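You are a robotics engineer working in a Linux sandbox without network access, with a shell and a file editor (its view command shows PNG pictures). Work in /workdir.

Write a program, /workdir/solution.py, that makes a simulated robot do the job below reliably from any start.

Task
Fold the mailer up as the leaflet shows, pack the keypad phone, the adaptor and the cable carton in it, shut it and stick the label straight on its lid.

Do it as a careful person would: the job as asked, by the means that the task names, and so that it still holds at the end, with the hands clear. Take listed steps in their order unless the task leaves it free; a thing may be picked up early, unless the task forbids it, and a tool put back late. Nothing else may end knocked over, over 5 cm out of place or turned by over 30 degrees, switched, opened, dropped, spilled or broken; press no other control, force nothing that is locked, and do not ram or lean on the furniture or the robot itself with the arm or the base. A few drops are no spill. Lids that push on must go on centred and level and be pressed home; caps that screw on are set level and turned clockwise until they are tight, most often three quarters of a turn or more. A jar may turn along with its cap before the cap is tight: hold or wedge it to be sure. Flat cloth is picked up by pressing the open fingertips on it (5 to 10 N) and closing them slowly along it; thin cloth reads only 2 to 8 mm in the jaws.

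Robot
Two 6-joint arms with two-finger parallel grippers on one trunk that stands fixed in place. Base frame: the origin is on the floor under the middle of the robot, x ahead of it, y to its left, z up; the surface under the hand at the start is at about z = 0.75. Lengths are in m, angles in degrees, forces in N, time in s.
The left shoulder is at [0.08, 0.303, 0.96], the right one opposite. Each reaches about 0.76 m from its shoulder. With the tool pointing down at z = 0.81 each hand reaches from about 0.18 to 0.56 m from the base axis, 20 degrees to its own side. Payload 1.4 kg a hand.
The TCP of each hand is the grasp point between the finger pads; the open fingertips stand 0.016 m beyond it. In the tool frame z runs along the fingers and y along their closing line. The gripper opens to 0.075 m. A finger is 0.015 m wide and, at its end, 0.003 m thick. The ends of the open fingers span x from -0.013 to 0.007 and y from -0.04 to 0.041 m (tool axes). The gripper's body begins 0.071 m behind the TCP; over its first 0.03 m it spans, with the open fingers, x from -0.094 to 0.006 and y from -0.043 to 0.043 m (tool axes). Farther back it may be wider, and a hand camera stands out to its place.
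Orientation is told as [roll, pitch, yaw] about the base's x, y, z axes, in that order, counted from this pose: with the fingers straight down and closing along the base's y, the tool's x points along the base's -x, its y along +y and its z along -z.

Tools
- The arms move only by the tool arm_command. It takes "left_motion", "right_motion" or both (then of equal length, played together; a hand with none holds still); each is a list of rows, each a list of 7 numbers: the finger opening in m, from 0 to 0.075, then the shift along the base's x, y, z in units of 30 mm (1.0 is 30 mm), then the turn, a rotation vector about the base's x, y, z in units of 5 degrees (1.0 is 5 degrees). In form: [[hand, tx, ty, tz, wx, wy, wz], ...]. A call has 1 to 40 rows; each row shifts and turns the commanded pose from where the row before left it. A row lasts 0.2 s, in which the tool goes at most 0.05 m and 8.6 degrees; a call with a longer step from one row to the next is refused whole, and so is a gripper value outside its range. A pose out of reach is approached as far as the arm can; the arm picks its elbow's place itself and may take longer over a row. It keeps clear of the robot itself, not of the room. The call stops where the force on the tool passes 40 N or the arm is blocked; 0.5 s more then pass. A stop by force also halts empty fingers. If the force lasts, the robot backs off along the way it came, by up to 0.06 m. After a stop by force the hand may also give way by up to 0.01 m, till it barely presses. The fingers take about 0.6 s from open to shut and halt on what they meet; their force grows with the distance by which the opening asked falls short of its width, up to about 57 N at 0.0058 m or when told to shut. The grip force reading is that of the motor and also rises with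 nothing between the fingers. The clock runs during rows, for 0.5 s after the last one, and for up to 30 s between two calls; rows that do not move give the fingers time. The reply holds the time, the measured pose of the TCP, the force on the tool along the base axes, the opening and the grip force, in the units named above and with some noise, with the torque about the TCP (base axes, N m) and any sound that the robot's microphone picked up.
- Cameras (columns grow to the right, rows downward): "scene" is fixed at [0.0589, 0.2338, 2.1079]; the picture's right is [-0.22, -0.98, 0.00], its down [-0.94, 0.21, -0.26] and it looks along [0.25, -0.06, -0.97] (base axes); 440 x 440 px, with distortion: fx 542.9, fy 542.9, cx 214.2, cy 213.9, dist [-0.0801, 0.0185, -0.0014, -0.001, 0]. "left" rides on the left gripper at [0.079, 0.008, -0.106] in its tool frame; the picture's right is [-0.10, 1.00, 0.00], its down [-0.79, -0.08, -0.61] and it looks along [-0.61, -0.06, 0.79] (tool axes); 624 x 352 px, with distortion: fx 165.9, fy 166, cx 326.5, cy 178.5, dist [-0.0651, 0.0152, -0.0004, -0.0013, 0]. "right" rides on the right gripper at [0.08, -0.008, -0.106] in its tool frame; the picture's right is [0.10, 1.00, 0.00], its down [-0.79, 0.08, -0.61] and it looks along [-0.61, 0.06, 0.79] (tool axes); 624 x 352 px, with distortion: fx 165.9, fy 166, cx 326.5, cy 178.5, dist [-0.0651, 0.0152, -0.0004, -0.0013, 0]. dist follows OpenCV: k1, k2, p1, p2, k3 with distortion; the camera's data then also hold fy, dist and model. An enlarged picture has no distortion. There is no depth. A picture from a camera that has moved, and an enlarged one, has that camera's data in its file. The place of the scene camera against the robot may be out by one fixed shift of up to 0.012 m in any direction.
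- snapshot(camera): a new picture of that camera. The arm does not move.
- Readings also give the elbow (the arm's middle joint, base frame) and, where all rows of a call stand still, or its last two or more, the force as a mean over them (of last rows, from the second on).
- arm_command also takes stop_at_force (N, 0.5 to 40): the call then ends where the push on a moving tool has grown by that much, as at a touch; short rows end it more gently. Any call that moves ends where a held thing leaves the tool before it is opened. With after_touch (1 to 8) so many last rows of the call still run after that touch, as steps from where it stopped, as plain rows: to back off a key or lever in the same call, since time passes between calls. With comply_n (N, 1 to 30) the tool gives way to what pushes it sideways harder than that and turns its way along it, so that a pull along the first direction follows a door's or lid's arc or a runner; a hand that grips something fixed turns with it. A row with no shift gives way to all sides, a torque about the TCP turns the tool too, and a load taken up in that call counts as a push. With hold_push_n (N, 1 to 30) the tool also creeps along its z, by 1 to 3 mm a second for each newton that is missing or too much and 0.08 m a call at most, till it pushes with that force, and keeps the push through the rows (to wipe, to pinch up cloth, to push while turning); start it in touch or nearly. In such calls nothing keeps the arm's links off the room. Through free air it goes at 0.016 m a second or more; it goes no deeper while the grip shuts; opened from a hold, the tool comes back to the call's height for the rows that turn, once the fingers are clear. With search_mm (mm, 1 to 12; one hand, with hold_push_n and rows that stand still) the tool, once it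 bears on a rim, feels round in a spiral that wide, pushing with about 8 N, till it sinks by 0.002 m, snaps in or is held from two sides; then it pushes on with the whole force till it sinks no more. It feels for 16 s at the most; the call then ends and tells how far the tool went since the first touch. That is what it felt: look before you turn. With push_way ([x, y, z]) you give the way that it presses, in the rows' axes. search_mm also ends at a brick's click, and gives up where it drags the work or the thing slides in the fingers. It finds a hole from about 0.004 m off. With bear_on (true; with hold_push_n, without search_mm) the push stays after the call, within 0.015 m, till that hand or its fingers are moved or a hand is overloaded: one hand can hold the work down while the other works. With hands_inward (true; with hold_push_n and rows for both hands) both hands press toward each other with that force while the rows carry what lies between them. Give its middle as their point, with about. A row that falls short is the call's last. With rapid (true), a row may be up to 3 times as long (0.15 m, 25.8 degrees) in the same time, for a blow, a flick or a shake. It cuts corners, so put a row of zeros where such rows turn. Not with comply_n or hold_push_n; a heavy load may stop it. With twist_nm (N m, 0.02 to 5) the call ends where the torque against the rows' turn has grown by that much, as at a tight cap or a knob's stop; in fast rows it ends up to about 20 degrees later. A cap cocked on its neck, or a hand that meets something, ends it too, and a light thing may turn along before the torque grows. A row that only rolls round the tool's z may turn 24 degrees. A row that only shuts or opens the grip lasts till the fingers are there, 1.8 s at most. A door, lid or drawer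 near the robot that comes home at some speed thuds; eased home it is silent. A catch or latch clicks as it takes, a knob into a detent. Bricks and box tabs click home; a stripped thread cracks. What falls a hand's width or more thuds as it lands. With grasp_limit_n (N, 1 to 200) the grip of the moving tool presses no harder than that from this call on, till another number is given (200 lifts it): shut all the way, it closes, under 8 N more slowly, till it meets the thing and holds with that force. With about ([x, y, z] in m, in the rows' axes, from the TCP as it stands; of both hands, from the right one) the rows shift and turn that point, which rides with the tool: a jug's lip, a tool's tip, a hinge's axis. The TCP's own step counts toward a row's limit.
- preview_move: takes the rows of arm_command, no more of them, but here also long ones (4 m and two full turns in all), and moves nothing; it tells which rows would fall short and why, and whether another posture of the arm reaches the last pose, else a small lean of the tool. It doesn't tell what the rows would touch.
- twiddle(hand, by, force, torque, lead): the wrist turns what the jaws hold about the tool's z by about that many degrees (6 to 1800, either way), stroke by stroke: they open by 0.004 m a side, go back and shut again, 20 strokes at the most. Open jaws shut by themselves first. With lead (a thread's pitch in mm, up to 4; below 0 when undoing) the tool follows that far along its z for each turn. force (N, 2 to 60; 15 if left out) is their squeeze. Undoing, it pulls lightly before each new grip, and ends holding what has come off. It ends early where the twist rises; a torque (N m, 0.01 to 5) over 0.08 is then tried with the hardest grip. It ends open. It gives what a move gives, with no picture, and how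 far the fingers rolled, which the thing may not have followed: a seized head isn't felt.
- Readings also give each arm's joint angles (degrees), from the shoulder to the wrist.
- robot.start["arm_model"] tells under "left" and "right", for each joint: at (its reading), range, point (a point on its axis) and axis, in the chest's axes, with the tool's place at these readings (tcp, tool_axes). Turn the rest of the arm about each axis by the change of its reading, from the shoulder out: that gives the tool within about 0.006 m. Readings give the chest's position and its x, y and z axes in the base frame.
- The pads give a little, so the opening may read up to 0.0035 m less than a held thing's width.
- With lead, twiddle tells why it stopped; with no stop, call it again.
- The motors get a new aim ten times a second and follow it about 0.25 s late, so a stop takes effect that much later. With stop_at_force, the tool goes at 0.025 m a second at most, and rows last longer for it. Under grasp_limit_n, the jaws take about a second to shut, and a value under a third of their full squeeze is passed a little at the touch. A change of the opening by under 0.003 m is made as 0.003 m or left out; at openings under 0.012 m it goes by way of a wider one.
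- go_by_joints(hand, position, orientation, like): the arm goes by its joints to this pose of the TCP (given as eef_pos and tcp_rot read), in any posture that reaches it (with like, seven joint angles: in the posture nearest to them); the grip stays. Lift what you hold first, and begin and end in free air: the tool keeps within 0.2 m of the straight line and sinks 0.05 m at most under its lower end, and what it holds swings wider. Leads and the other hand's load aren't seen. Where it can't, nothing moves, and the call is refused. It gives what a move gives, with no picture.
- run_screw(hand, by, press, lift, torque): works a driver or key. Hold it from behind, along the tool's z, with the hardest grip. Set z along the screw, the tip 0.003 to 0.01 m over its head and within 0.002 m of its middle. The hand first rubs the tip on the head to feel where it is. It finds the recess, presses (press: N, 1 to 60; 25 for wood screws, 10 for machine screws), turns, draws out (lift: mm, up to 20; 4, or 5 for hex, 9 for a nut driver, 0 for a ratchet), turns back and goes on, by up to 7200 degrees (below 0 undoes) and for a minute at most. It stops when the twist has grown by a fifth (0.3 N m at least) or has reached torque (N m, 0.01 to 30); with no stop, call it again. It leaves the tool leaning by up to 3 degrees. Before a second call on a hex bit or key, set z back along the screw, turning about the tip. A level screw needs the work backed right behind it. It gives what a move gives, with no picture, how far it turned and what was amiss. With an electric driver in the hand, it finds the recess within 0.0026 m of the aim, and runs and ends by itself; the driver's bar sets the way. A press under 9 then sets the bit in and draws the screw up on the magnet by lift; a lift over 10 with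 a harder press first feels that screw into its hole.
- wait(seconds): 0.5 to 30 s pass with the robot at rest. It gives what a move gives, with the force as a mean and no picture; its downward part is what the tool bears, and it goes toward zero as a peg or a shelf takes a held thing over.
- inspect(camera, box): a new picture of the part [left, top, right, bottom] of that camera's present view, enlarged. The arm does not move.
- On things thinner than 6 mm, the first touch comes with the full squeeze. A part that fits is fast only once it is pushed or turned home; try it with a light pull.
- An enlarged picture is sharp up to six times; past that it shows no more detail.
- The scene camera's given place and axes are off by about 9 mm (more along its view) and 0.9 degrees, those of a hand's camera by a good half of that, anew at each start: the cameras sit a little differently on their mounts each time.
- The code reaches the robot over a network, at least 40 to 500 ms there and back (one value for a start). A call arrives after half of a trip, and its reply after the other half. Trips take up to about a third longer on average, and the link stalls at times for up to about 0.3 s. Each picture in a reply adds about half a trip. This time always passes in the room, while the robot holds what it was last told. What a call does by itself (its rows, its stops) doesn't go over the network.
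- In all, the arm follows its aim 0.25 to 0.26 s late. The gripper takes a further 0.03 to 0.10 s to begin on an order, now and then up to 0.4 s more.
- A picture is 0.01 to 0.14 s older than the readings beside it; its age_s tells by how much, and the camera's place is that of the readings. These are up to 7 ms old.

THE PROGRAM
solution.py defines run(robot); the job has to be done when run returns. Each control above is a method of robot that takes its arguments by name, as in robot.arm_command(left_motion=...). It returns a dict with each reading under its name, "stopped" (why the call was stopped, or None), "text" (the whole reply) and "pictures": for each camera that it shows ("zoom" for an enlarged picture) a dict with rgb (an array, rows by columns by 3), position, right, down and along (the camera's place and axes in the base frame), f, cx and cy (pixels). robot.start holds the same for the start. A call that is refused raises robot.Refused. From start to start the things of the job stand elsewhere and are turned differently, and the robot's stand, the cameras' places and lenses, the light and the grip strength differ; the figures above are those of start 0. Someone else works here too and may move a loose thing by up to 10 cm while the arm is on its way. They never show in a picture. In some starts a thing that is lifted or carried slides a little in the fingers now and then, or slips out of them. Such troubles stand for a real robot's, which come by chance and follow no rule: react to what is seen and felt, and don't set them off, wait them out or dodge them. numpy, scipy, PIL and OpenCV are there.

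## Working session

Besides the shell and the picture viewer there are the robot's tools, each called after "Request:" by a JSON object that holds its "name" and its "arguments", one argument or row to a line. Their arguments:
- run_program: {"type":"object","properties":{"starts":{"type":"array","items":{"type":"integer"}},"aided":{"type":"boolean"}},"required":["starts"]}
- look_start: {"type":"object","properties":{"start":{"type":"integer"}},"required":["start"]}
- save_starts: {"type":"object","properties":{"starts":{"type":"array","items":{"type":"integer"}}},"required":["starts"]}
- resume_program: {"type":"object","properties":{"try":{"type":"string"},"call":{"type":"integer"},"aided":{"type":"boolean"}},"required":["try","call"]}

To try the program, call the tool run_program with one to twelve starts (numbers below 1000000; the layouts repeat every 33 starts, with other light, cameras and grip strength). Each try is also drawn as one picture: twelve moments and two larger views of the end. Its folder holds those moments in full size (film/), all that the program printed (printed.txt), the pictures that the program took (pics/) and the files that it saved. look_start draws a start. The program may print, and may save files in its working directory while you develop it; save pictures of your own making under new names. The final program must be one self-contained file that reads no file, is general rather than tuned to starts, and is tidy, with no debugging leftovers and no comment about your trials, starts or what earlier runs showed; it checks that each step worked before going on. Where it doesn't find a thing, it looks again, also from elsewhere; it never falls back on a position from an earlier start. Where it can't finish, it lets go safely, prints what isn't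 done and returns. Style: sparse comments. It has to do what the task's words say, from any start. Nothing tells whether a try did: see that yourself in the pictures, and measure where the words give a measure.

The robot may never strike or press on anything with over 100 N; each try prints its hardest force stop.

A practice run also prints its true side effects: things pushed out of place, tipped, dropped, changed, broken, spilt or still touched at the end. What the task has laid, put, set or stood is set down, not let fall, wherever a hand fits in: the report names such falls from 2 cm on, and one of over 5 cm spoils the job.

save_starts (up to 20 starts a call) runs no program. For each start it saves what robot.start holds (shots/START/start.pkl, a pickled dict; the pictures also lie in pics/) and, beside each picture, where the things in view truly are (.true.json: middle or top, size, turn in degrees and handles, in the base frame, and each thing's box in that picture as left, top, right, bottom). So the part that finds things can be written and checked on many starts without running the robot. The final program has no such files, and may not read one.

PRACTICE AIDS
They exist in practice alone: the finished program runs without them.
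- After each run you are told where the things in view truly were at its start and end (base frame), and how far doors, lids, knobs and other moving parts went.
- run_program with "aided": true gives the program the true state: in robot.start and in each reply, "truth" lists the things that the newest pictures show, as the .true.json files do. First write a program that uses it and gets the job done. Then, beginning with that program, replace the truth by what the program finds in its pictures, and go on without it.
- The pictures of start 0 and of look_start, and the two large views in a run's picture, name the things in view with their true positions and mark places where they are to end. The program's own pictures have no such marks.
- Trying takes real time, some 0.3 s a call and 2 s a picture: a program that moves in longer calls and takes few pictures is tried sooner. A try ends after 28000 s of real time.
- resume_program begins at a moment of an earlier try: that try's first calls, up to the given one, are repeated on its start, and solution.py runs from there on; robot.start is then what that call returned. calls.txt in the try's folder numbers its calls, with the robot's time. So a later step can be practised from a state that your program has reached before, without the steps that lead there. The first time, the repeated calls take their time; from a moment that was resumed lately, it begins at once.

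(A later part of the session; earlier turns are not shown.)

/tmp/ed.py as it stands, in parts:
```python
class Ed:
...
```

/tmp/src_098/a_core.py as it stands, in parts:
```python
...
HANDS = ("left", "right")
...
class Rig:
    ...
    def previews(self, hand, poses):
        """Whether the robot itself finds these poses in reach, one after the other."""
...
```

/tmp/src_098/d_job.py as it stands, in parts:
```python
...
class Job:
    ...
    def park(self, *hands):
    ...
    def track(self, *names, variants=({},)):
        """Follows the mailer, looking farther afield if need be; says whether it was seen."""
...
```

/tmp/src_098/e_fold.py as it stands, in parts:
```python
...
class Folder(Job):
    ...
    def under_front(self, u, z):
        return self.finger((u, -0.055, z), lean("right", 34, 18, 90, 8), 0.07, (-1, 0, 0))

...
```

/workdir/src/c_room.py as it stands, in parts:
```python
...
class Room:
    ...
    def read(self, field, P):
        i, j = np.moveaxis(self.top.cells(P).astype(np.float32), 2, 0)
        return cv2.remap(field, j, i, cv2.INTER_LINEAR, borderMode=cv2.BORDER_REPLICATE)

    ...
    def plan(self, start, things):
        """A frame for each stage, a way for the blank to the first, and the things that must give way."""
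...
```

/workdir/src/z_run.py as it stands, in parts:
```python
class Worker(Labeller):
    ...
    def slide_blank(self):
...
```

```bash
cd /workdir && grep -c "out of reach" runs/09[678]_*/log.txt | awk -F: '$2>0'; echo; grep -h "out of reach" runs/09[78]_*/log.txt | cut -c1-190 | head -50
```

```text
runs/096_start153/log.txt:2
runs/096_start4/log.txt:2
runs/097_start104/log.txt:2
runs/097_start118/log.txt:1
runs/097_start125/log.txt:16
runs/097_start132/log.txt:1
runs/098_start125/log.txt:3
runs/098_start169/log.txt:37

  [160] >> right hand out of reach, approached as far as the arm can: row 2 (row 2: the arm would meet the robot's body; short by 0.009 m and 0.0 degrees)
  [161] >> right hand out of reach, approached as far as the arm can: row 3 (row 3: the arm would meet the robot's body; short by 0.005 m and 0.0 degrees)
  [525] >> left hand out of reach, approached as far as the arm can: row 11 (row 11: the arm would meet the robot's body; short by 0.007 m and 0.0 degrees)
  [164] >> right hand out of reach, approached as far as the arm can: row 1 (row 1: the arm would meet the robot's body; short by 0.012 m and 1.0 degrees)
  [165] >> right hand out of reach, approached as far as the arm can: row 2 (row 2: the arm would meet the robot's body; short by 0.003 m and 0.0 degrees)
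  [205] >> right hand out of reach, approached as far as the arm can: row 10 (row 10: the arm would meet the robot's body; short by 0.009 m and 2.0 degrees)
  [206] >> right hand out of reach, approached as far as the arm can: row 2 (row 2: the arm would meet the robot's body; short by 0.024 m and 4.0 degrees)
  [216] >> right hand out of reach, approached as far as the arm can: row 3 (row 3: the arm would meet the robot's body; short by 0.012 m and 2.0 degrees)
  [226] >> right hand out of reach, approached as far as the arm can: row 2 (row 2: the arm would meet the robot's body; short by 0.011 m and 0.0 degrees)
  [227] >> right hand out of reach, approached as far as the arm can: row 2 (row 2: the arm would meet the robot's body; short by 0.009 m and 1.0 degrees)
  [235] >> right hand out of reach, approached as far as the arm can: row 2 (row 2: the arm would meet the robot's body; short by 0.014 m and 0.0 degrees)
  [236] >> right hand out of reach, approached as far as the arm can: row 2 (row 2: the arm would meet the robot's body; short by 0.01 m and 1.0 degrees)
  [244] >> right hand out of reach, approached as far as the arm can: row 2 (row 2: the arm would meet the robot's body; short by 0.015 m and 0.0 degrees)
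  [245] >> right hand out of reach, approached as far as the arm can: row 2 (row 2: the arm would meet the robot's body; short by 0.013 m and 1.0 degrees)
  [246] >> right hand out of reach, approached as far as the arm can: row 2 (row 2: the arm would meet the robot's body; short by 0.003 m and 0.0 degrees)
  [250] >> right hand out of reach, approached as far as the arm can: row 2 (row 2: the arm would meet the robot's body; short by 0.017 m and 0.0 degrees)
  [251] >> right hand out of reach, approached as far as the arm can: row 2 (row 2: the arm would meet the robot's body; short by 0.015 m and 1.0 degrees)
  [259] >> right hand out of reach, approached as far as the arm can: row 2 (row 2: the arm would meet the robot's body; short by 0.017 m and 0.0 degrees)
  [260] >> right hand out of reach, approached as far as the arm can: row 2 (row 2: the arm would meet the robot's body; short by 0.015 m and 1.0 degrees)
  [179] >> right hand out of reach, approached as far as the arm can: row 2 (row 2: the arm would meet the robot's body; short by 0.006 m and 0.0 degrees)
  [167] >> right hand out of reach, approached as far as the arm can: row 16 (row 16: the arm would meet the robot's body; short by 0.006 m and 2.0 degrees)
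  [168] >> right hand out of reach, approached as far as the arm can: row 1 (row 1: the arm would meet the robot's body; short by 0.02 m and 4.0 degrees)
  [169] >> right hand out of reach, approached as far as the arm can: row 1 (row 1: the arm would meet the robot's body; short by 0.024 m and 5.0 degrees)
  [27] >> left hand out of reach, approached as far as the arm can: row 20 (row 20: the arm would meet the robot's body; short by 0.023 m and 2.0 degrees)
  [28] >> left hand out of reach, approached as far as the arm can: row 1 (row 1: the arm would meet the robot's body; short by 0.029 m and 2.0 degrees)
  [29] >> left hand out of reach, approached as far as the arm can: row 1 (row 1: the arm would meet the robot's body; short by 0.009 m and 1.0 degrees)
  [30] >> left hand out of reach, approached as far as the arm can: row 1 (row 1: the arm would meet the robot's body; short by 0.029 m and 2.0 degrees)
  [39] >> left hand out of reach, approached as far as the arm can: row 20 (row 20: the arm would meet the robot's body; short by 0.023 m and 2.0 degrees)
  [40] >> left hand out of reach, approached as far as the arm can: row 1 (row 1: the arm would meet the robot's body; short by 0.027 m and 2.0 degrees)
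  [41] >> left hand out of reach, approached as far as the arm can: row 1 (row 1: the arm would meet the robot's body; short by 0.008 m and 1.0 degrees)
  [42] >> left hand out of reach, approached as far as the arm can: row 1 (row 1: the arm would meet the robot's body; short by 0.028 m and 2.0 degrees)
  [51] >> left hand out of reach, approached as far as the arm can: row 20 (row 20: the arm would meet the robot's body; short by 0.024 m and 2.0 degrees)
  [52] >> left hand out of reach, approached as far as the arm can: row 1 (row 1: the arm would meet the robot's body; short by 0.028 m and 2.0 degrees)
  [53] >> left hand out of reach, approached as far as the arm can: row 1 (row 1: the arm would meet the robot's body; short by 0.008 m and 1.0 degrees)
  [54] >> left hand out of reach, approached as far as the arm can: row 1 (row 1: the arm would meet the robot's body; short by 0.029 m and 2.0 degrees)
  [55] >> left hand out of reach, approached as far as the arm can: row 1 (row 1: the arm would meet the robot's body; short by 0.023 m and 2.0 degrees)
  [56] >> left hand out of reach, approached as far as the arm can: row 1 (row 1: the arm would meet the robot's body; short by 0.02 m and 2.0 degrees)
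  [57] >> left hand out of reach, approached as far as the arm can: row 1 (row 1: the arm would meet the robot's body; short by 0.008 m and 1.0 degrees)
  [58] >> left hand out of reach, approached as far as the arm can: row 1 (row 1: the arm would meet the robot's body; short by 0.027 m and 2.0 degrees)
  [66] >> left hand out of reach, approached as far as the arm can: row 20 (row 20: the arm would meet the robot's body; short by 0.016 m and 0.0 degrees)
  [67] >> left hand out of reach, approached as far as the arm can: row 1 (row 1: the arm would meet the robot's body; short by 0.021 m and 1.0 degrees)
  [68] >> left hand out of reach, approached as far as the arm can: row 2 (row 2: the arm would meet the robot's body; short by 0.026 m and 1.0 degrees)
  [77] >> left hand out of reach, approached as far as the arm can: row 20 (row 20: the arm would meet the robot's body; short by 0.015 m and 0.0 degrees)
  [78] >> left hand out of reach, approached as far as the arm can: row 1 (row 1: the arm would meet the robot's body; short by 0.019 m and 1.0 degrees)
  [79] >> left hand out of reach, approached as far as the arm can: row 2 (row 2: the arm would meet the robot's body; short by 0.025 m and 1.0 degrees)
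  [88] >> left hand out of reach, approached as far as the arm can: row 20 (row 20: the arm would meet the robot's body; short by 0.017 m and 0.0 degrees)
  [89] >> left hand out of reach, approached as far as the arm can: row 1 (row 1: the arm would meet the robot's body; short by 0.022 m and 1.0 degrees)
  [90] >> left hand out of reach, approached as far as the arm can: row 2 (row 2: the arm would meet the robot's body; short by 0.025 m and 1.0 degrees)
  [91] >> left hand out of reach, approached as far as the arm can: row 1 (row 1: the arm would meet the robot's body; short by 0.015 m and 0.0 degrees)
  [92] >> left hand out of reach, approached as far as the arm can: row 1 (row 1: the arm would meet the robot's body; short by 0.012 m and 0.0 degrees)
```

```bash
cd /workdir && sed -n 125,160p runs/098_start125/log.txt | cut -c1-220
```

```text
154 follow+5 L[-85 60 9] F[0 -1 1] w75 m[2 1 2] -0 
155 pry_front+10 L[-85 60 1] F[1 -1 23] w75 m[2 1 1] -0 
156 pry_front+12 L[-85 61 1] F[-3 -1 26] w72 g5 m[1 1 1] -0 
157 pry_front+12 L[-84 60 1] F[-5 -1 24] w68 m[1 1 1] -0 
158 pry_front+12 L[-84 61 1] F[-5 0 24] w68 g14 m[1 1 1] -0 
159 pry_front+16 L[-79 61 14] F[-5 1 16] w67 g8 m[1 1 1] -0 fw=25
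160 pry_front+16 L[-75 61 20] F[-4 1 15] w66 m[1 1 1] -0 fw=38
161 pry_front+21 L[-82 58 81] F[1 -1 0] w75 m[1 1 2] -0 fw=14
   .pry_front True -0.047
   .measure 0.46 (0.357 0.050 -2) err [2 1 2] -1 t0 {'back': -0.0, 'lid': 0.0} [-0.0, 0.0, 14.1]
   track [357.  50.] -2.5 {} True
162 seen m[2 1 2] -1 fw=14
   .previews True
164 hold+4 L[90 70 77] F[-3 -1 0] w0 m[2 1 2] -1 fw=14
165 hold+5 L[87 72 5] F[0 0 14] w0 m[2 1 2] -1 fw=14
166 hold+7 L[84 73 2] F[-1 0 24] w0 m[2 1 2] -1 fw=14
  [167] >> right hand out of reach, approached as far as the arm can: row 16 (row 16: the arm would meet the robot's body; short by 0.006 m and 2.0 degrees)
167 scoop_fro+4 R[-97 -64 72] F[0 -2 1] w72 m[2 1 2] -1 fw=14
  [168] >> right hand out of reach, approached as far as the arm can: row 1 (row 1: the arm would meet the robot's body; short by 0.02 m and 4.0 degrees)
168 follow+5 R[-97 -66 71] F[0 0 -1] w72 m[2 1 2] -1 fw=14
  [169] >> right hand out of reach, approached as far as the arm can: row 1 (row 1: the arm would meet the robot's body; short by 0.024 m and 5.0 degrees)
169 scoop_fro+8 R[-97 -66 71] F[0 0 0] w72 m[2 1 2] -1 fw=14
170 scoop_fro+8 R[-85 -57 26] F[0 -2 1] w72 m[2 1 2] -1 fw=14
171 scoop_fro+8 R[-78 -56 25] F[-1 -2 1] w72 m[2 1 2] -1 fw=14
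172 follow+5 R[-78 -52 43] F[0 2 -2] w60 m[2 0 6] 0 t5 bw=5 fw=19
173 follow+5 R[-80 -56 28] F[-3 -2 1] w28 m[3 -1 6] 0 t5 bw=4 fw=23
174 follow+5 R[-78 -56 28] F[-4 0 1] w28 m[3 -1 7] 0 t5 bw=5 fw=23
175 follow+5 R[-77 -56 29] F[-3 -2 1] w28 m[3 -1 7] 0 t6 bw=6 fw=22
176 follow+5 R[-76 -55 30] F[-4 0 0] w28 m[3 -1 8] 0 t7 bw=6 fw=22
  [177] STOP stopped in row 3 (right hand): the held thing left the tool; the commanded pose is now the measured one [0.6, -0.6, 1.9] [-0.3, 1.2, 0.2]
178 recover+7 L[84 68 1] F[-1 1 28] w0 m[3 -2 12] 0 t11 bw=11 fw=34
179 move+23 R[-68 -50 37] F[2 3 0] w2 g45 m[2 -1 11] -1 t10 bw=10 fw=41 low=2
179 scoop_fro+13 R[-68 -50 37] F[2 3 0] w2 g45 m[2 -1 11] -1 t10 bw=10 fw=41 low=2
   .scoop_front True
180 follow+5 R[-61 -50 59] F[4 1 -4] w2 g46 m[5 -1 21] -1 t21 bw=21 fw=34 low=2
181 follow+5 R[-51 -50 79] F[6 5 -8] w2 g46 m[9 -1 31] -1 t32 bw=32 fw=27 low=2
```

```bash
cd /workdir && python - <<'P'
exec(open('/workdir/tools/ed.py').read())
r=Ed('src/z_run.py')
r('''                self.track()
            if lifted or attempt % 2:
''','''                self.track()
                if self.mailer.folds["back"] < 10 and not self.rig.previews("right", [self.under_front(-0.128, 0.012)]):
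                    self.plan["flat"] = self.plan["flat"] + (0.005, 0, 0)
                    self.park(*HANDS)
                    self.slide_blank()
            if lifted or attempt % 2:
''')
P
./build.sh && time python tools/smoke.py 2>&1 | tail -30; cat tools/smoke.py | head -60
```

```text
#### survey call 21 t=32 real 2
#### make_room call 36 t=53 real 6
#### place_blank call 103 t=141 real 11
#### fold_ends call 179 t=273 real 25
#### fold_left_ears call 212 t=334 real 31
#### fold_right_ears call 259 t=414 real 40
#### fold_left_side call 298 t=474 real 42
#### fold_right_side call 333 t=533 real 44
#### pack_all call 444 t=688 real 62
#### fold_flaps call 515 t=809 real 68
#### shut call 537 t=842 real 78
#### stick_label call 626 t=1014 real 82
all steps
calls 524 rows 2766 pics 83 sim t 1014 real 82
"""Runs solution.py (dev build) against a kinematic fake robot: catches Python errors only."""
import sys, os, pickle, copy, time, builtins
import numpy as np
from scipy.spatial.transform import Rotation as Rot
os.makedirs('/tmp/smoke', exist_ok=True); os.chdir('/tmp/smoke')
G = {'__name__': 'solution'}
exec(compile(open('/workdir/solution.py').read(), 'solution.py', 'exec'), G)
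RUN = '/workdir/runs/' + (sys.argv[1] if len(sys.argv) > 1 else '087_start131'); N = int(RUN.split('start')[1]) % 33
START = pickle.load(open('/workdir/shots/%d/start.pkl' % N, 'rb'))
import json, glob, cv2
def load(f): return json.load(open(f[:-4] + '.json')) | {'rgb': cv2.imread(f)[..., ::-1].copy()}
START['pictures']['scene'] = load(sorted(glob.glob(RUN + '/pics/*_scene.png'))[1])
class Fake:
    class Refused(Exception): pass
    def __init__(s):
        s.start = dict(START); s.t = 0.0
        s.truth = json.load(open(glob.glob('/workdir/shots/%d/pics/*scene.true.json' % N)[0]))
        s.truth = s.truth if isinstance(s.truth, list) else list(s.truth.values())[0]
        s.start['truth'] = s.truth
        s.arm = {h: G['Arm'](h, START) for h in G['HANDS']}
        s.pose = {h: copy.deepcopy(a.reading) for h, a in s.arm.items()}; s.first = dict(s.pose); s.rows = 0; s.calls = 0; s.pics = 0
    def reply(s, **k):
        r = dict(clock=s.t, stopped=None, text='clock: 0\nheard: click, click' if s.clicking else 'clock: 0', pictures={}, truth=s.truth)
        for h, a in s.arm.items():
            p = s.pose[h]; a.q, miss = a.inverse(p, a.q)
            r[h + '_eef_pos'] = p.p.tolist(); r[h + '_tcp_rot'] = Rot.from_matrix(p.R @ G['DOWN']).as_euler('xyz', degrees=True).tolist()
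            r[h + '_width'] = max(p.w, s.width); q = np.zeros(7); q[a.JOINTS] = np.degrees(a.q); r[h + '_joint angles'] = q.tolist()
            r[h + '_contact_force'] = [0, 0, 0]; r[h + '_grasp_force'] = 20.0; r[h + '_torque'] = [0, 0, 0]
        return r | k
    clicking = False; width = 0.003
    def arm_command(s, **k):
        s.calls += 1; n = set()
        s.clicking = k.get('grasp_limit_n') == 8
        for h in s.arm:
            rows = k.get(h + '_motion')
            if rows is None: continue
            json.dumps(rows, allow_nan=False); assert 1 <= len(rows) <= 40; n.add(len(rows))
            for w, *d in rows:
                d = np.array(d); assert 0 <= w <= .075 and np.linalg.norm(d[:3]) * .03 <= .05 and np.linalg.norm(d[3:]) * 5 <= 8.6
                p = s.pose[h]; s.pose[h] = G['Pose'](p.p + .03 * d[:3], G['expm'](np.radians(5 * d[3:])) @ p.R, w)
                s.arm[h].q, _ = s.arm[h].inverse(s.pose[h], s.arm[h].q)
        assert len(n) == 1; s.rows += max(n); s.t += .2 * max(n) + .8
        return s.reply()
    def preview_move(s, **k): return dict(text='ok', stopped=None)
    def wait(s, seconds): s.t += seconds; return s.reply()
    def pic(s, camera):
        p = dict(START['pictures'][camera])
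        if camera in s.arm:
            a, b = s.first[camera], s.pose[camera]; T = b.R @ a.R.T
            p['position'] = b.p + T @ (np.array(p['position']) - a.p)
            for k in ('right', 'down', 'along'): p[k] = T @ np.array(p[k])
        return p
    def snapshot(s, camera): s.pics += 1; s.t += .5; return s.reply(pictures={camera: s.pic(camera)})
    def inspect(s, camera, box):
        s.pics += 1; s.t += .5; p = s.pic(camera); l, t, r, b = box; H, W = p['rgb'].shape[:2]
        assert 0 <= l < r <= W and 0 <= t < b <= H, box
        k = max(H, W) / max(r - l, b - t)
        p['rgb'] = cv2.resize(p['rgb'][t:b, l:r], None, fx=k, fy=k); p['f'] *= k; p['fy'] = p.get('fy', p['f'] / k) * k
        p['cx'] = (p['cx'] - l + .5) * k - .5; p['cy'] = (p['cy'] - t + .5) * k - .5
        return s.reply(pictures={'zoom': p})
real	1m22.957s
user	1m22.728s
sys	0m0.563s
```

```bash
cd /workdir && cat src/f_shut.py src/g_pack.py
```

```text
class Shutter(Folder):
    def hold_front(self, hand):
        def at(z, w):
            return self.on_front(hand, 90, w, z, v=0.045, roll=48)

        self.rig.move(0.04, 7.5, **{hand: at(0.13, 0.026)})
        self.rig.follow(hand, [at(0.076, 0.026)], 0.02, 0)
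        self.rig.move(0.012, **{hand: at(0.044, 0.026)})
        self.rig.move(0.012, rest=3, **{hand: at(0.044, 0)})
        self.rig.move(0.012, **{hand: at(0.044, 0).pushing(-17 * UP)})

    def on_tuck(self, fold, twist=0, w=0.022, v=0.068):
        """Fingers astride the tuck from the right; they bear on it when twisted by some 25 degrees."""
        R, t = Mailer(self.frame, self.mailer.folds | {"tuck": fold}).placements()["tuck"]
        p = self.frame.into(R @ vec(0.2565, -v, Mailer.CARD / 2 + twist / 10000) + t)
        return self.pose(p, lean("right", 0, 66, fold - 90 + twist), w, (0, 0, 0.004))

    def fold_tuck(self):
        move, start = self.rig.move, max(0, self.mailer.folds["tuck"])
        move(0.04, 7.5, right=self.on_tuck(start, 15, 0.05, 0.14).shifted(0.02 * UP))
        self.rig.follow("right", [self.on_tuck(start, 15, 0.05, 0.105)], 0.02, 0)
        move(0.015, right=[self.on_tuck(start, 15, 0.04), self.on_tuck(start, 25)])
        self.rig.follow("right", [self.on_tuck(a, 32) for a in (20, 42, 64, 85, 105, 122) if a > start], most=2, within=0.012)
        self.rig.relax("right")
        move(0.015, right=[self.on_tuck(a, 15) for a in (100, 80)] + [self.on_tuck(64, 0, 0.03)])
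        move(0.03, right=self.on_tuck(64, 0, 0.03, 0.15).shifted(0.02 * UP))
        self.mailer.folds["tuck"] = 64

    def on_wing(self, hand, fold, out=0.035, behind=0.004, push=0.0, give=0.0):
        turn = lean(hand, 0, np.interp(fold, (60, 170), (55, 63)), 15, np.interp(fold, (20, 70, 140, 170), (22, 10, 45, 55)))
        pose = self.on_panel(f"{hand} wing", {f"{hand} wing": fold}, (0.168, SIDE[hand] * (0.0845 + out), -behind), turn)
        return pose.shifted(-give * self.frame.R[:, 0]).pushing(self.frame.R @ vec(-cos(fold), -SIDE[hand] * sin(fold), 0) * push)

    def fold_wing(self, hand):
        move, start = self.rig.move, max(0, self.mailer.folds[f"{hand} wing"] - 15)
        move(0.04, 7.5, **{hand: self.on_wing(hand, start, 0.085, 0.02).shifted(0.03 * UP)})
        move(0.02, **{hand: self.on_wing(hand, start, 0.038, 0.03)})
        sweep = ((15, 3, 0.014), (38, 3, 0.019), (65, 2, 0.015), (95, 1.5, 0.006), (125, 1.5, 0), (152, 1.5, 0), (175, 2, 0), (186, 3, 0))
        self.rig.follow(hand, [self.on_wing(hand, a, push=f, give=g) for a, f, g in sweep if a > start + 10], most=4, within=0.012, gate=0.012)
        self.rig.relax(hand)
        move(0.015, **{hand: [self.on_wing(hand, a) for a in (150, 125, 100, 75)] + [self.on_wing(hand, 70, behind=0.05)]})
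        self.mailer.folds[f"{hand} wing"] = 92

    def on_corner(self, slope, tuck, w=0.043, reach=0.037, push=0.0):
        """The front fingertip on the tuck, the other towards the lid, which slopes up so much from its crease."""
        R, t = self.mailer.placements()["back"]
        hinge = self.frame.into(R @ vec(0.117, 0.01, Mailer.CARD / 2) + t)
        down_lid, flap = ry(slope)[:, 0], ry(slope + 180 - tuck)
        p = hinge - 0.1045 * down_lid + flap @ vec(reach, 0, -0.0015)
        return self.finger(p, lean("left", max(12, 55 - slope), 0, 90), w, (-1, 0, 0), push * down_lid)

    def shut_lid(self):
        """Folds the tuck under and brings the lid down by its corner; says whether nothing got in the way."""
        move, rest = self.rig.move, self.mailer.folds["tuck"]
        slope = 180 - self.mailer.folds["back"] - self.mailer.folds["lid"]
        first = self.on_corner(slope, rest, 0.055)
        move(0.04, 7.5, left=first.shifted(0.045 * UP))
        self.rig.follow("left", [first.shifted(0.008 * UP)], 0.02, 0)
        astride = [self.on_corner(a, b, 0.055, push=f) for a, b, f in ((86, 72, 1), (79, 90, 2), (75, 105, 3)) if a < slope]
        if astride:
            self.rig.follow("left", astride, most=3, within=0.01)
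        if self.arm["left"].force[2] > 13:
            self.let_go("left")
            return False
        way = ((68, 104, 3), (57, 112, 3), (46, 116, 3), (36, 116, 2), (27, 116, 2), (20, 114, 2))
        self.rig.follow("left", [self.on_corner(a, b, push=f) for a, b, f in way if a < slope], most=3, within=0.004)
        return True

    def on_top(self, slope, pitch, w, push):
        """The rear fingertip on the lid."""
        R, t = self.mailer.placements()["back"]
        hinge = self.frame.into(R @ vec(0.117, 0.01, Mailer.CARD / 2) + t)
        p = hinge + ry(slope) @ vec(-0.068, 0, 0.0015)
        return self.finger(p, lean("left", pitch, 0, 90), w, (1, 0, 0), -push * ry(slope)[:, 2])

    def press_lid(self):
        way = ((19, 22, 0.047, 5), (15, 8, 0.056, 5), (8, 2, 0.056, 6), (0, 2, 0.056, 8))
        if self.arm["left"].aim.w == OPEN:
            self.rig.move(0.04, 7.5, left=self.on_top(30, 22, 0.047, 0).shifted(0.04 * UP))
        self.rig.relax("left")
        for pose in way:
            self.rig.move(0.006, left=self.on_top(*pose))
        self.rig.move(0.01, rest=2, left=self.on_top(-1, 2, 0.056, 16))
        self.let_go("left")


SHOULDER = vec(0.06, 0.3)
# where each thing goes in the tray: u, v, the height of what it lies on, and the heading of the hand
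BERTHS = {"keypad phone": (0.006, 0, 0.003, -90), "adaptor": (0.005, -0.031, 0.02, 0), "cable carton": (0.005, 0.031, 0.02, 0)}
RISE = 0.06 * UP


def turned(frame, turn, along=0.0):
    return Frame(*frame.out((along, 0, 0))[:2], frame.yaw + turn)


def bearing(frame):
    return np.degrees(np.arctan2(*(frame.o[:2] - SHOULDER)[::-1]))


def halfway(a, b):
    """The frame between two others, with the left wrist turned the way that it can go."""
    return Frame(*(a.o + b.o)[:2] / 2, np.mean([bearing(f) + wrap(f.yaw - bearing(f)) for f in (a, b)]))


class Packer(Shutter):
    def others(self, thing):
        return [other for other in self.things if other is not thing]

    def locate(self, thing):
        """Looks for the thing where it was, over the whole bench and with the hand's camera, then by its size alone."""
        regions = [(thing.frame.o, 0.16)] if thing.frame else []
        regions += [(vec(0.48, 0.28, BENCH), 0.3), (vec(0.48, -0.1, BENCH), 0.35)]
        for colour, hands in ((thing.colour, ("left",)), ("cold", ())):
            for view, centre, radius in self.views(regions, hands):
                score, frame = thing.search(view, centre, radius, colour, self.others(thing))
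                if score > thing.least:
                    thing.frame = frame
                    return
        raise Trouble(f"the {thing.name} is not to be seen")

    def astride(self, frame, tilt, w, z=0.0):
        return frame.pose((0, 0, z + 0.005), ry(-tilt), w)

    def gap(self, pose, q, cloud):
        """How near the left arm, and these points that ride on its hand, come to the mailer and the room."""
        P = cloud @ pose.R.T + pose.p
        return min(self.room.clearance(P), self.mailer.distance(P), self.mailer.distance(self.arm["left"].links(q)) - 0.038)

    def room_for(self, pose, thing):
        """How near the arm comes to anything but this thing."""
        arm, cloud = self.arm["left"], hand_cloud(pose.w)
        gaps = [self.gap(pose, arm.inverse(pose, arm.q)[0], cloud)]
        for other in self.others(thing):
            u0, u1, v0, v1 = other.box()
            u, v, z = other.frame.into(cloud @ pose.R.T + pose.p).T
            gaps.append(np.max([u0 - u, u - u1, v0 - v, v - v1, z - other.height], 0).min())
        return min(gaps)

    def travel(self, *turns, cloud=hand_cloud(OPEN)):
        """Takes the left hand to the last of these poses, turning through the others, round the open lid."""
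        arm, goal = self.arm["left"], turns[-1]
        turns, best = (arm.aim, *turns), (np.inf, None)
        height = max(arm.aim.p[2], goal.p[2]) - BENCH
        tray = self.frame if self.mailer.folds["back"] else Frame(*self.plan["pack"])
        deepest = tray.into([arm.aim.p, goal.p])[:, 0].max()
        near, far, aside = tray.out([(-0.02, 0.26, height), (0.12, 0.33, height), (deepest, 0.35, height)])
        detours = ((), (near,), (far,), (aside,), (near, far), (far, near), (near, aside), (aside, near))
        for detour, turning in itertools.product(detours, ((0, 1), (0, 0.6), (0.4, 1))):
            corners = np.array([arm.aim.p, *detour, goal.p])
            run = np.r_[0, np.linalg.norm(np.diff(corners, axis=0), axis=1).cumsum()]
            way, q, cost = [], arm.q, 3 * run[-1]
            for s in np.arange(1, 16) / 15:
                k, part = divmod(np.interp(s, turning, (0, len(turns) - 1.0001)), 1)
                p = [np.interp(s * run[-1], run, axis) for axis in corners.T] + 0.015 * sin(180 * s) * UP
                way.append(Pose(p, turns[int(k)].towards(turns[int(k) + 1], part).R, goal.w))
                q, miss = arm.inverse(way[-1], q)
                miss += max(0.008 - arm.deck_gap(way[-1]), 0)
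                cost += (max(0.025 - self.gap(way[-1], q, cloud), 0) / 0.01) ** 2 + (miss / 0.004) ** 2
                if cost > best[0]:
                    break
            else:
                best = cost, way
        for _ in range(2):
            if self.rig.move(0.04, 7.5, left=best[1]):
                return True
            best = None, goal
        return False

    def withdraw(self):
        self.rig.move(0.03, options={"grasp_limit_n": 200}, left=self.arm["left"].aim.shifted(0.03 * UP))
        self.travel(parked("left"))

    def grasp_cost(self, thing, frame, tilt):
        """How awkward it is to take or set down the thing with the hand heading along this frame."""
        pose = self.astride(frame, tilt, min(OPEN, thing.width + 0.024))
        high = pose.shifted(0.075 * UP)
        if not self.arm["left"].reaches(high, pose.shifted(0.004 * pose.R[:, 2])):
            return np.inf
        gap = min(self.room_for(pose, thing), self.room_for(high, thing))
        u, v, _ = self.frame.into(hand_cloud(pose.w) @ pose.R.T + pose.p).T
        behind_lid = (0.15 - v[u > 0.05]).max(initial=0) * (self.mailer.folds["back"] > 45)
        return (max(0.012 - gap, 0) / 0.005) ** 2 + (behind_lid / 0.03) ** 2 + ((tilt - 32) / 14) ** 2 if gap > 0.002 else np.inf

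    def grasps(self, thing, frame, tilts=(-10, 0, 10, 20, 27, 33, 39, 44)):
        found = [(self.grasp_cost(thing, turned(frame, turn), tilt), turn, tilt) for turn in (0, 180) for tilt in tilts]
        return sorted(g for g in found if g[0] < np.inf)

    def packing_grasps(self, thing, frame):
        return self.grasps(thing, frame, (5, 15, 27, 33, 39, 44) if BERTHS[thing.name][3] else (27, 33, 39, 44))

    def packing_cost(self, thing, frame):
        """How awkward it will be to pack the thing from there, with the lid up and the things before it gone."""
        present = self.mailer, self.things
        if not self.mailer.folds["back"]:
            self.mailer = Mailer(Frame(*self.plan["pack"] + (0.008, 0.012, 0)), {"back": 89, "front": 89} | rolled("left") | rolled("right"))
        self.things = self.things[self.things.index(thing):]
        grasps = self.packing_grasps(thing, frame)
        self.mailer, self.things = present
        return grasps[0][0] if grasps else np.inf

    def approach(self, thing, turn, tilt):
        frame, w = turned(thing.frame, turn), min(OPEN, thing.width + 0.024)
        first = halfway(Frame(*PARK["left"][:2], 30), frame)
        return [self.astride(first, tilt, w, 0.13)] + [self.astride(frame, tilt, w, z) for z in (0.1, 0.065, 0.03, 0)]

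    def feasible(self, thing, grasps):
        """Those of these grasps that the robot can make; the ones that it has missed before are left out if there are others."""
        found = [g for g in grasps[:6] if self.rig.previews("left", self.approach(thing, *g[1:]))]
        return [g for g in found if g[1:] not in thing.missed] or found

    def holds(self, thing):
        return 0.014 < self.arm["left"].reading.w < thing.width + 0.008

    def pick(self, thing, turn, tilt):
        """Takes the thing, unless the hand's camera shows that it is not where it was."""
        move = self.rig.move
        *swing, high, low, down = self.approach(thing, turn, tilt)
        self.travel(*swing)
        if not move(0.02, left=high):
            thing.missed.append((turn, tilt))
            return False
        if thing.doubts < 2 and not thing.in_place(self.eyes.look("left")):
            thing.doubts += 1
            return False
        thing.doubts = 0
        self.rig.follow("left", [low], 0.015, 1)
        arrived = move(0.012, left=low.towards(down, 0.6)) and move(0.004, left=down)
        self.rig.relax("left")
        if arrived and self.arm["left"].lag[2] > -0.009:
            move(1, rest=5, options={"grasp_limit_n": 24}, left=down.opened(0))
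            if self.holds(thing):
                move(0.02, left=high.opened(0))
            if self.holds(thing):
                return True
        if not arrived:
            thing.missed.append((turn, tilt))
        move(0.01, rest=2, left=self.arm["left"].aim.opened(down.w).shifted(0.002 * UP))
        move(0.015, left=high)
        return False

    def bring(self, thing, taken, tilt, frame, goal):
        """Carries the thing from the frame in which it was taken to a pose that heads along this other one."""
        down = self.astride(taken, tilt, 0)
        load = (thing.frame.out(corners_of(*thing.box())) - down.p) @ down.R
        cloud = np.r_[hand_cloud(thing.width), np.linspace(load, np.roll(load, 1, 0), 6).reshape(-1, 3)]
        return self.travel(self.astride(halfway(taken, frame), tilt, 0), goal, cloud=cloud) and self.holds(thing)

    def set_down(self, thing, low, rise, within=0.02):
        """Lowers the thing to this pose and lets go, unless it lands too high; says whether it got there in hand."""
        move = self.rig.move
        self.rig.follow("left", [low.shifted(0.8 * rise)], 0.015, 1)
        if move(0.012, left=low.shifted(0.009 * UP)):
            move(0.004, left=low.shifted(-0.003 * UP))
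        self.rig.relax("left")
        if self.arm["left"].actual.p[2] > low.p[2] + within:
            move(0.015, left=low.shifted(rise))
            return False
        held, free = self.holds(thing), low.opened(max(self.arm["left"].reading.w, thing.width) + 0.009)
        move(1, rest=2, left=free.shifted(-0.001 * UP))
        move(0.015, left=free.shifted(rise))
        return held

    def put_back(self, thing, turn, tilt, frame):
        """A thing that is still in hand, on its way to this frame, goes back to where it lay."""
        if not self.arm["left"].aim.w and self.holds(thing):
            taken = turned(thing.frame, turn)
            low = self.astride(taken, tilt, 0)
            self.bring(thing, taken, tilt, frame, low.shifted(RISE))
            self.set_down(thing, low, RISE, np.inf)

    def shift(self, thing, needed, worst=np.inf):
        """Moves the thing to a free place where its packing cost is below the worst; says whether it is there now."""
        grasps, plans = self.feasible(thing, self.grasps(thing, thing.frame)), []
        if not grasps:
            self.draw(thing)
            return False
        for cost, place in self.room.spots(thing, needed, self.others(thing)):
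            if plans and cost > min(plans)[0]:
                break
            later = self.packing_cost(thing, place)
            if later < worst:
                plans += [(cost + later + (c + self.grasp_cost(thing, place, tilt)) / 3, turn, tilt, *place.place) for c, turn, tilt in grasps[:3]]
                plans = [p for p in plans if p[0] < np.inf]
        if not plans:
            raise Trouble(f"there is no free place for the {thing.name}")
        _, turn, tilt, *place = min(plans)
        place = Frame(*place)
        low = self.astride(place, tilt, 0)
        done = (self.pick(thing, turn, tilt) and self.bring(thing, turned(thing.frame, turn), tilt, place, low.shifted(RISE))
                and self.set_down(thing, low, RISE))
        self.put_back(thing, turn, tilt, place)
        if done:
            thing.frame = turned(place, turn)
        self.withdraw()
        return done

    def arrange(self, way, in_way=()):
        """Clears the bench for this way of the blank, and brings each thing to where it can be packed from."""
        needed = self.room.needed(self.plan, way)
        for thing in sorted(self.things, key=lambda thing: thing not in in_way):
            for attempt in range(8):
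                self.locate(thing)
                hinders = thing in in_way or self.room.gap(needed, thing.frame.place[None], [thing.box()]) < 0.004
                cost = np.inf if hinders else self.packing_cost(thing, thing.frame)
                if not hinders and (attempt > 3 or cost < 9):
                    break
                try:
                    if self.shift(thing, needed, cost - 5):
                        break
                except Trouble:
                    if hinders:
                        raise
                    break
            else:
                raise Trouble(f"the {thing.name} could not be moved aside")

    def plan_tray(self):
        """Moves the place for packing to the right, if that brings the things out from behind the lid."""
        planned, stage, room = self.plan["pack"], STAGES["pack"], self.room
        frames = np.array([planned] + [(planned[0], y, 0) for y in (0.04, 0.02, 0, -0.02) if y < planned[1]])
        cost = room.crowding(np.minimum(room.low, room.around(*self.things)), frames, stage.low) + room.crowding(room.tall, frames, stage.tall)
        for k, frame in enumerate(frames):
            self.plan["pack"] = frame
            cost[k] += 2 * (k > 0) + 0.3 * k + sum(min(self.packing_cost(thing, thing.frame), 30) for thing in self.things)
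        self.plan["pack"] = frames[cost.argmin()]

    def draw(self, thing):
        """Slides the thing under a fingertip to where it can be taken."""
        start, near = thing.frame, np.minimum(self.room.low, self.room.around(*self.others(thing)))
        near = np.minimum(near, self.room.distances(self.room.top.painted(*self.mailer.polygons().values())))
        shifts = np.moveaxis(np.mgrid[-0.24:0.07:0.03, -0.15:0.25:0.03], 0, 2).reshape(-1, 2)
        lengths = np.linalg.norm(shifts, axis=1)
        cost = 10 * lengths + sum(self.room.crowding(near, start.place + s * np.c_[shifts, 0 * lengths], [thing.box()], 0.012)
                                  for s in np.linspace(0.15, 1, 6))
        for k in cost.argsort()[:(cost < 25).sum()]:
            ends = [Frame(*(start.o[:2] + s * shifts[k]), start.yaw) for s in (1, 0.88)]
            if lengths[k] < 0.02 or not all(self.grasps(thing, end, (20, 33, 42)) for end in ends):
                continue
            for pitch, yaw in ((30, 0), (42, 0), (15, 0), (0, 0), (42, 90), (52, 90), (60, 90), (0, 90), (-15, 90), (-15, 0), (-28, 90)):
                first = start.pose((0, 0, thing.height + 0.002), rz(bearing(start) - start.yaw) @ lean("left", pitch, 0, yaw), 0)
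                last, pull = first.shifted(ends[0].o - start.o), 2.5 * unit(ends[0].o - start.o)
                way = [first.shifted(0.1 * UP - 0.06 * first.R[:, 2]), first.shifted(0.05 * UP), first.shifted(0.01 * first.R[:, 2]), last]
                if (self.arm["left"].reaches(*way[1:]) and min(self.room_for(first.towards(last, s), thing) for s in (0, 0.3, 0.6, 1)) > 0.004
                        and self.rig.previews("left", way)):
                    self.travel(way[0])
                    self.rig.follow("left", [way[1], first.shifted(0.012 * UP)], 0.02, 1)
                    self.rig.move(0.01, left=[first, first.pushing(-4 * UP), first.pushing(pull - 4 * UP), last.pushing(pull - 4 * UP), last.pushing(-3 * UP)])
                    self.let_go("left", 0.06 * UP)
                    self.withdraw()
                    thing.frame = ends[0]
                    return
        raise Trouble(f"the {thing.name} is out of reach")

    def in_tray(self, thing):
        return (abs(self.frame.into(thing.frame.o)[:2]) < (0.05, 0.085)).all()

    def tray_stands(self):
        return self.frame.near(Frame(*self.plan["pack"]), 0.045, 15)

    def berth(self, thing, turn, tilt):
        """The frame of the thing's place in the tray, and the poses beside the tray, over that place and down in it."""
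        u, v, z, heading = BERTHS[thing.name]
        frame = turned(Frame(*self.frame.out((u, v, 0))[:2], self.frame.yaw + heading), 0, -cos(turn) * thing.pins / 2)
        low = self.frame.swung(self.astride(frame, tilt, 0, z), (u - 0.025, 0, z), ry(-9 if heading else min(0, tilt - 33)))
        return frame, *(low.shifted(self.frame.R @ (-0.014, aside, 0.088 - z)) for aside in (0.22 - v, 0)), low

    def at_berth(self, thing):
        """Whether the last picture shows the thing's place in the tray filled."""
        u, v, z, heading = BERTHS[thing.name]
        top, place = Map(self.relief.view, self.frame.o, 0.1, 0.002, z + thing.height), self.frame.out((u, v, 0))
        return top.mean(top.cold, Frame(*place[:2], self.frame.yaw + heading), oblong(thing.length, thing.width, -0.006)) > 0.4

    def lay_in(self, thing, turn, tilt):
        frame, beside, _, _ = self.berth(thing, turn, tilt)
        done = self.bring(thing, turned(thing.frame, turn), tilt, frame, beside) and self.track() and self.tray_stands()
        if done:
            _, beside, over, low = self.berth(thing, turn, tilt)
            done = self.rig.move(0.03, left=[beside, over]) and self.holds(thing) and self.set_down(thing, low, over.p - low.p)
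            self.rig.move(0.03, left=beside.opened(self.arm["left"].aim.w))
        self.put_back(thing, turn, tilt, frame)
        return done

    def pack(self, thing):
        for _ in range(7):
            if not self.tray_stands():
                self.secure("left" if self.frame.o[1] > 0 else "right", "pack", self.hold_front)
                self.leave(*HANDS)
                self.find()
            self.locate(thing)
            if self.in_tray(thing):
                break
            grasps = self.feasible(thing, self.packing_grasps(thing, thing.frame))
            laid = grasps and self.pick(thing, *grasps[0][1:]) and self.lay_in(thing, *grasps[0][1:])
            if grasps:
                self.withdraw()
            else:
                self.shift(thing, self.room.needed({"pack": self.frame.place}, []))
            self.find()
            if laid and self.at_berth(thing):
                break
        else:
            raise Trouble(f"the {thing.name} could not be packed")
        self.things.remove(thing)
```

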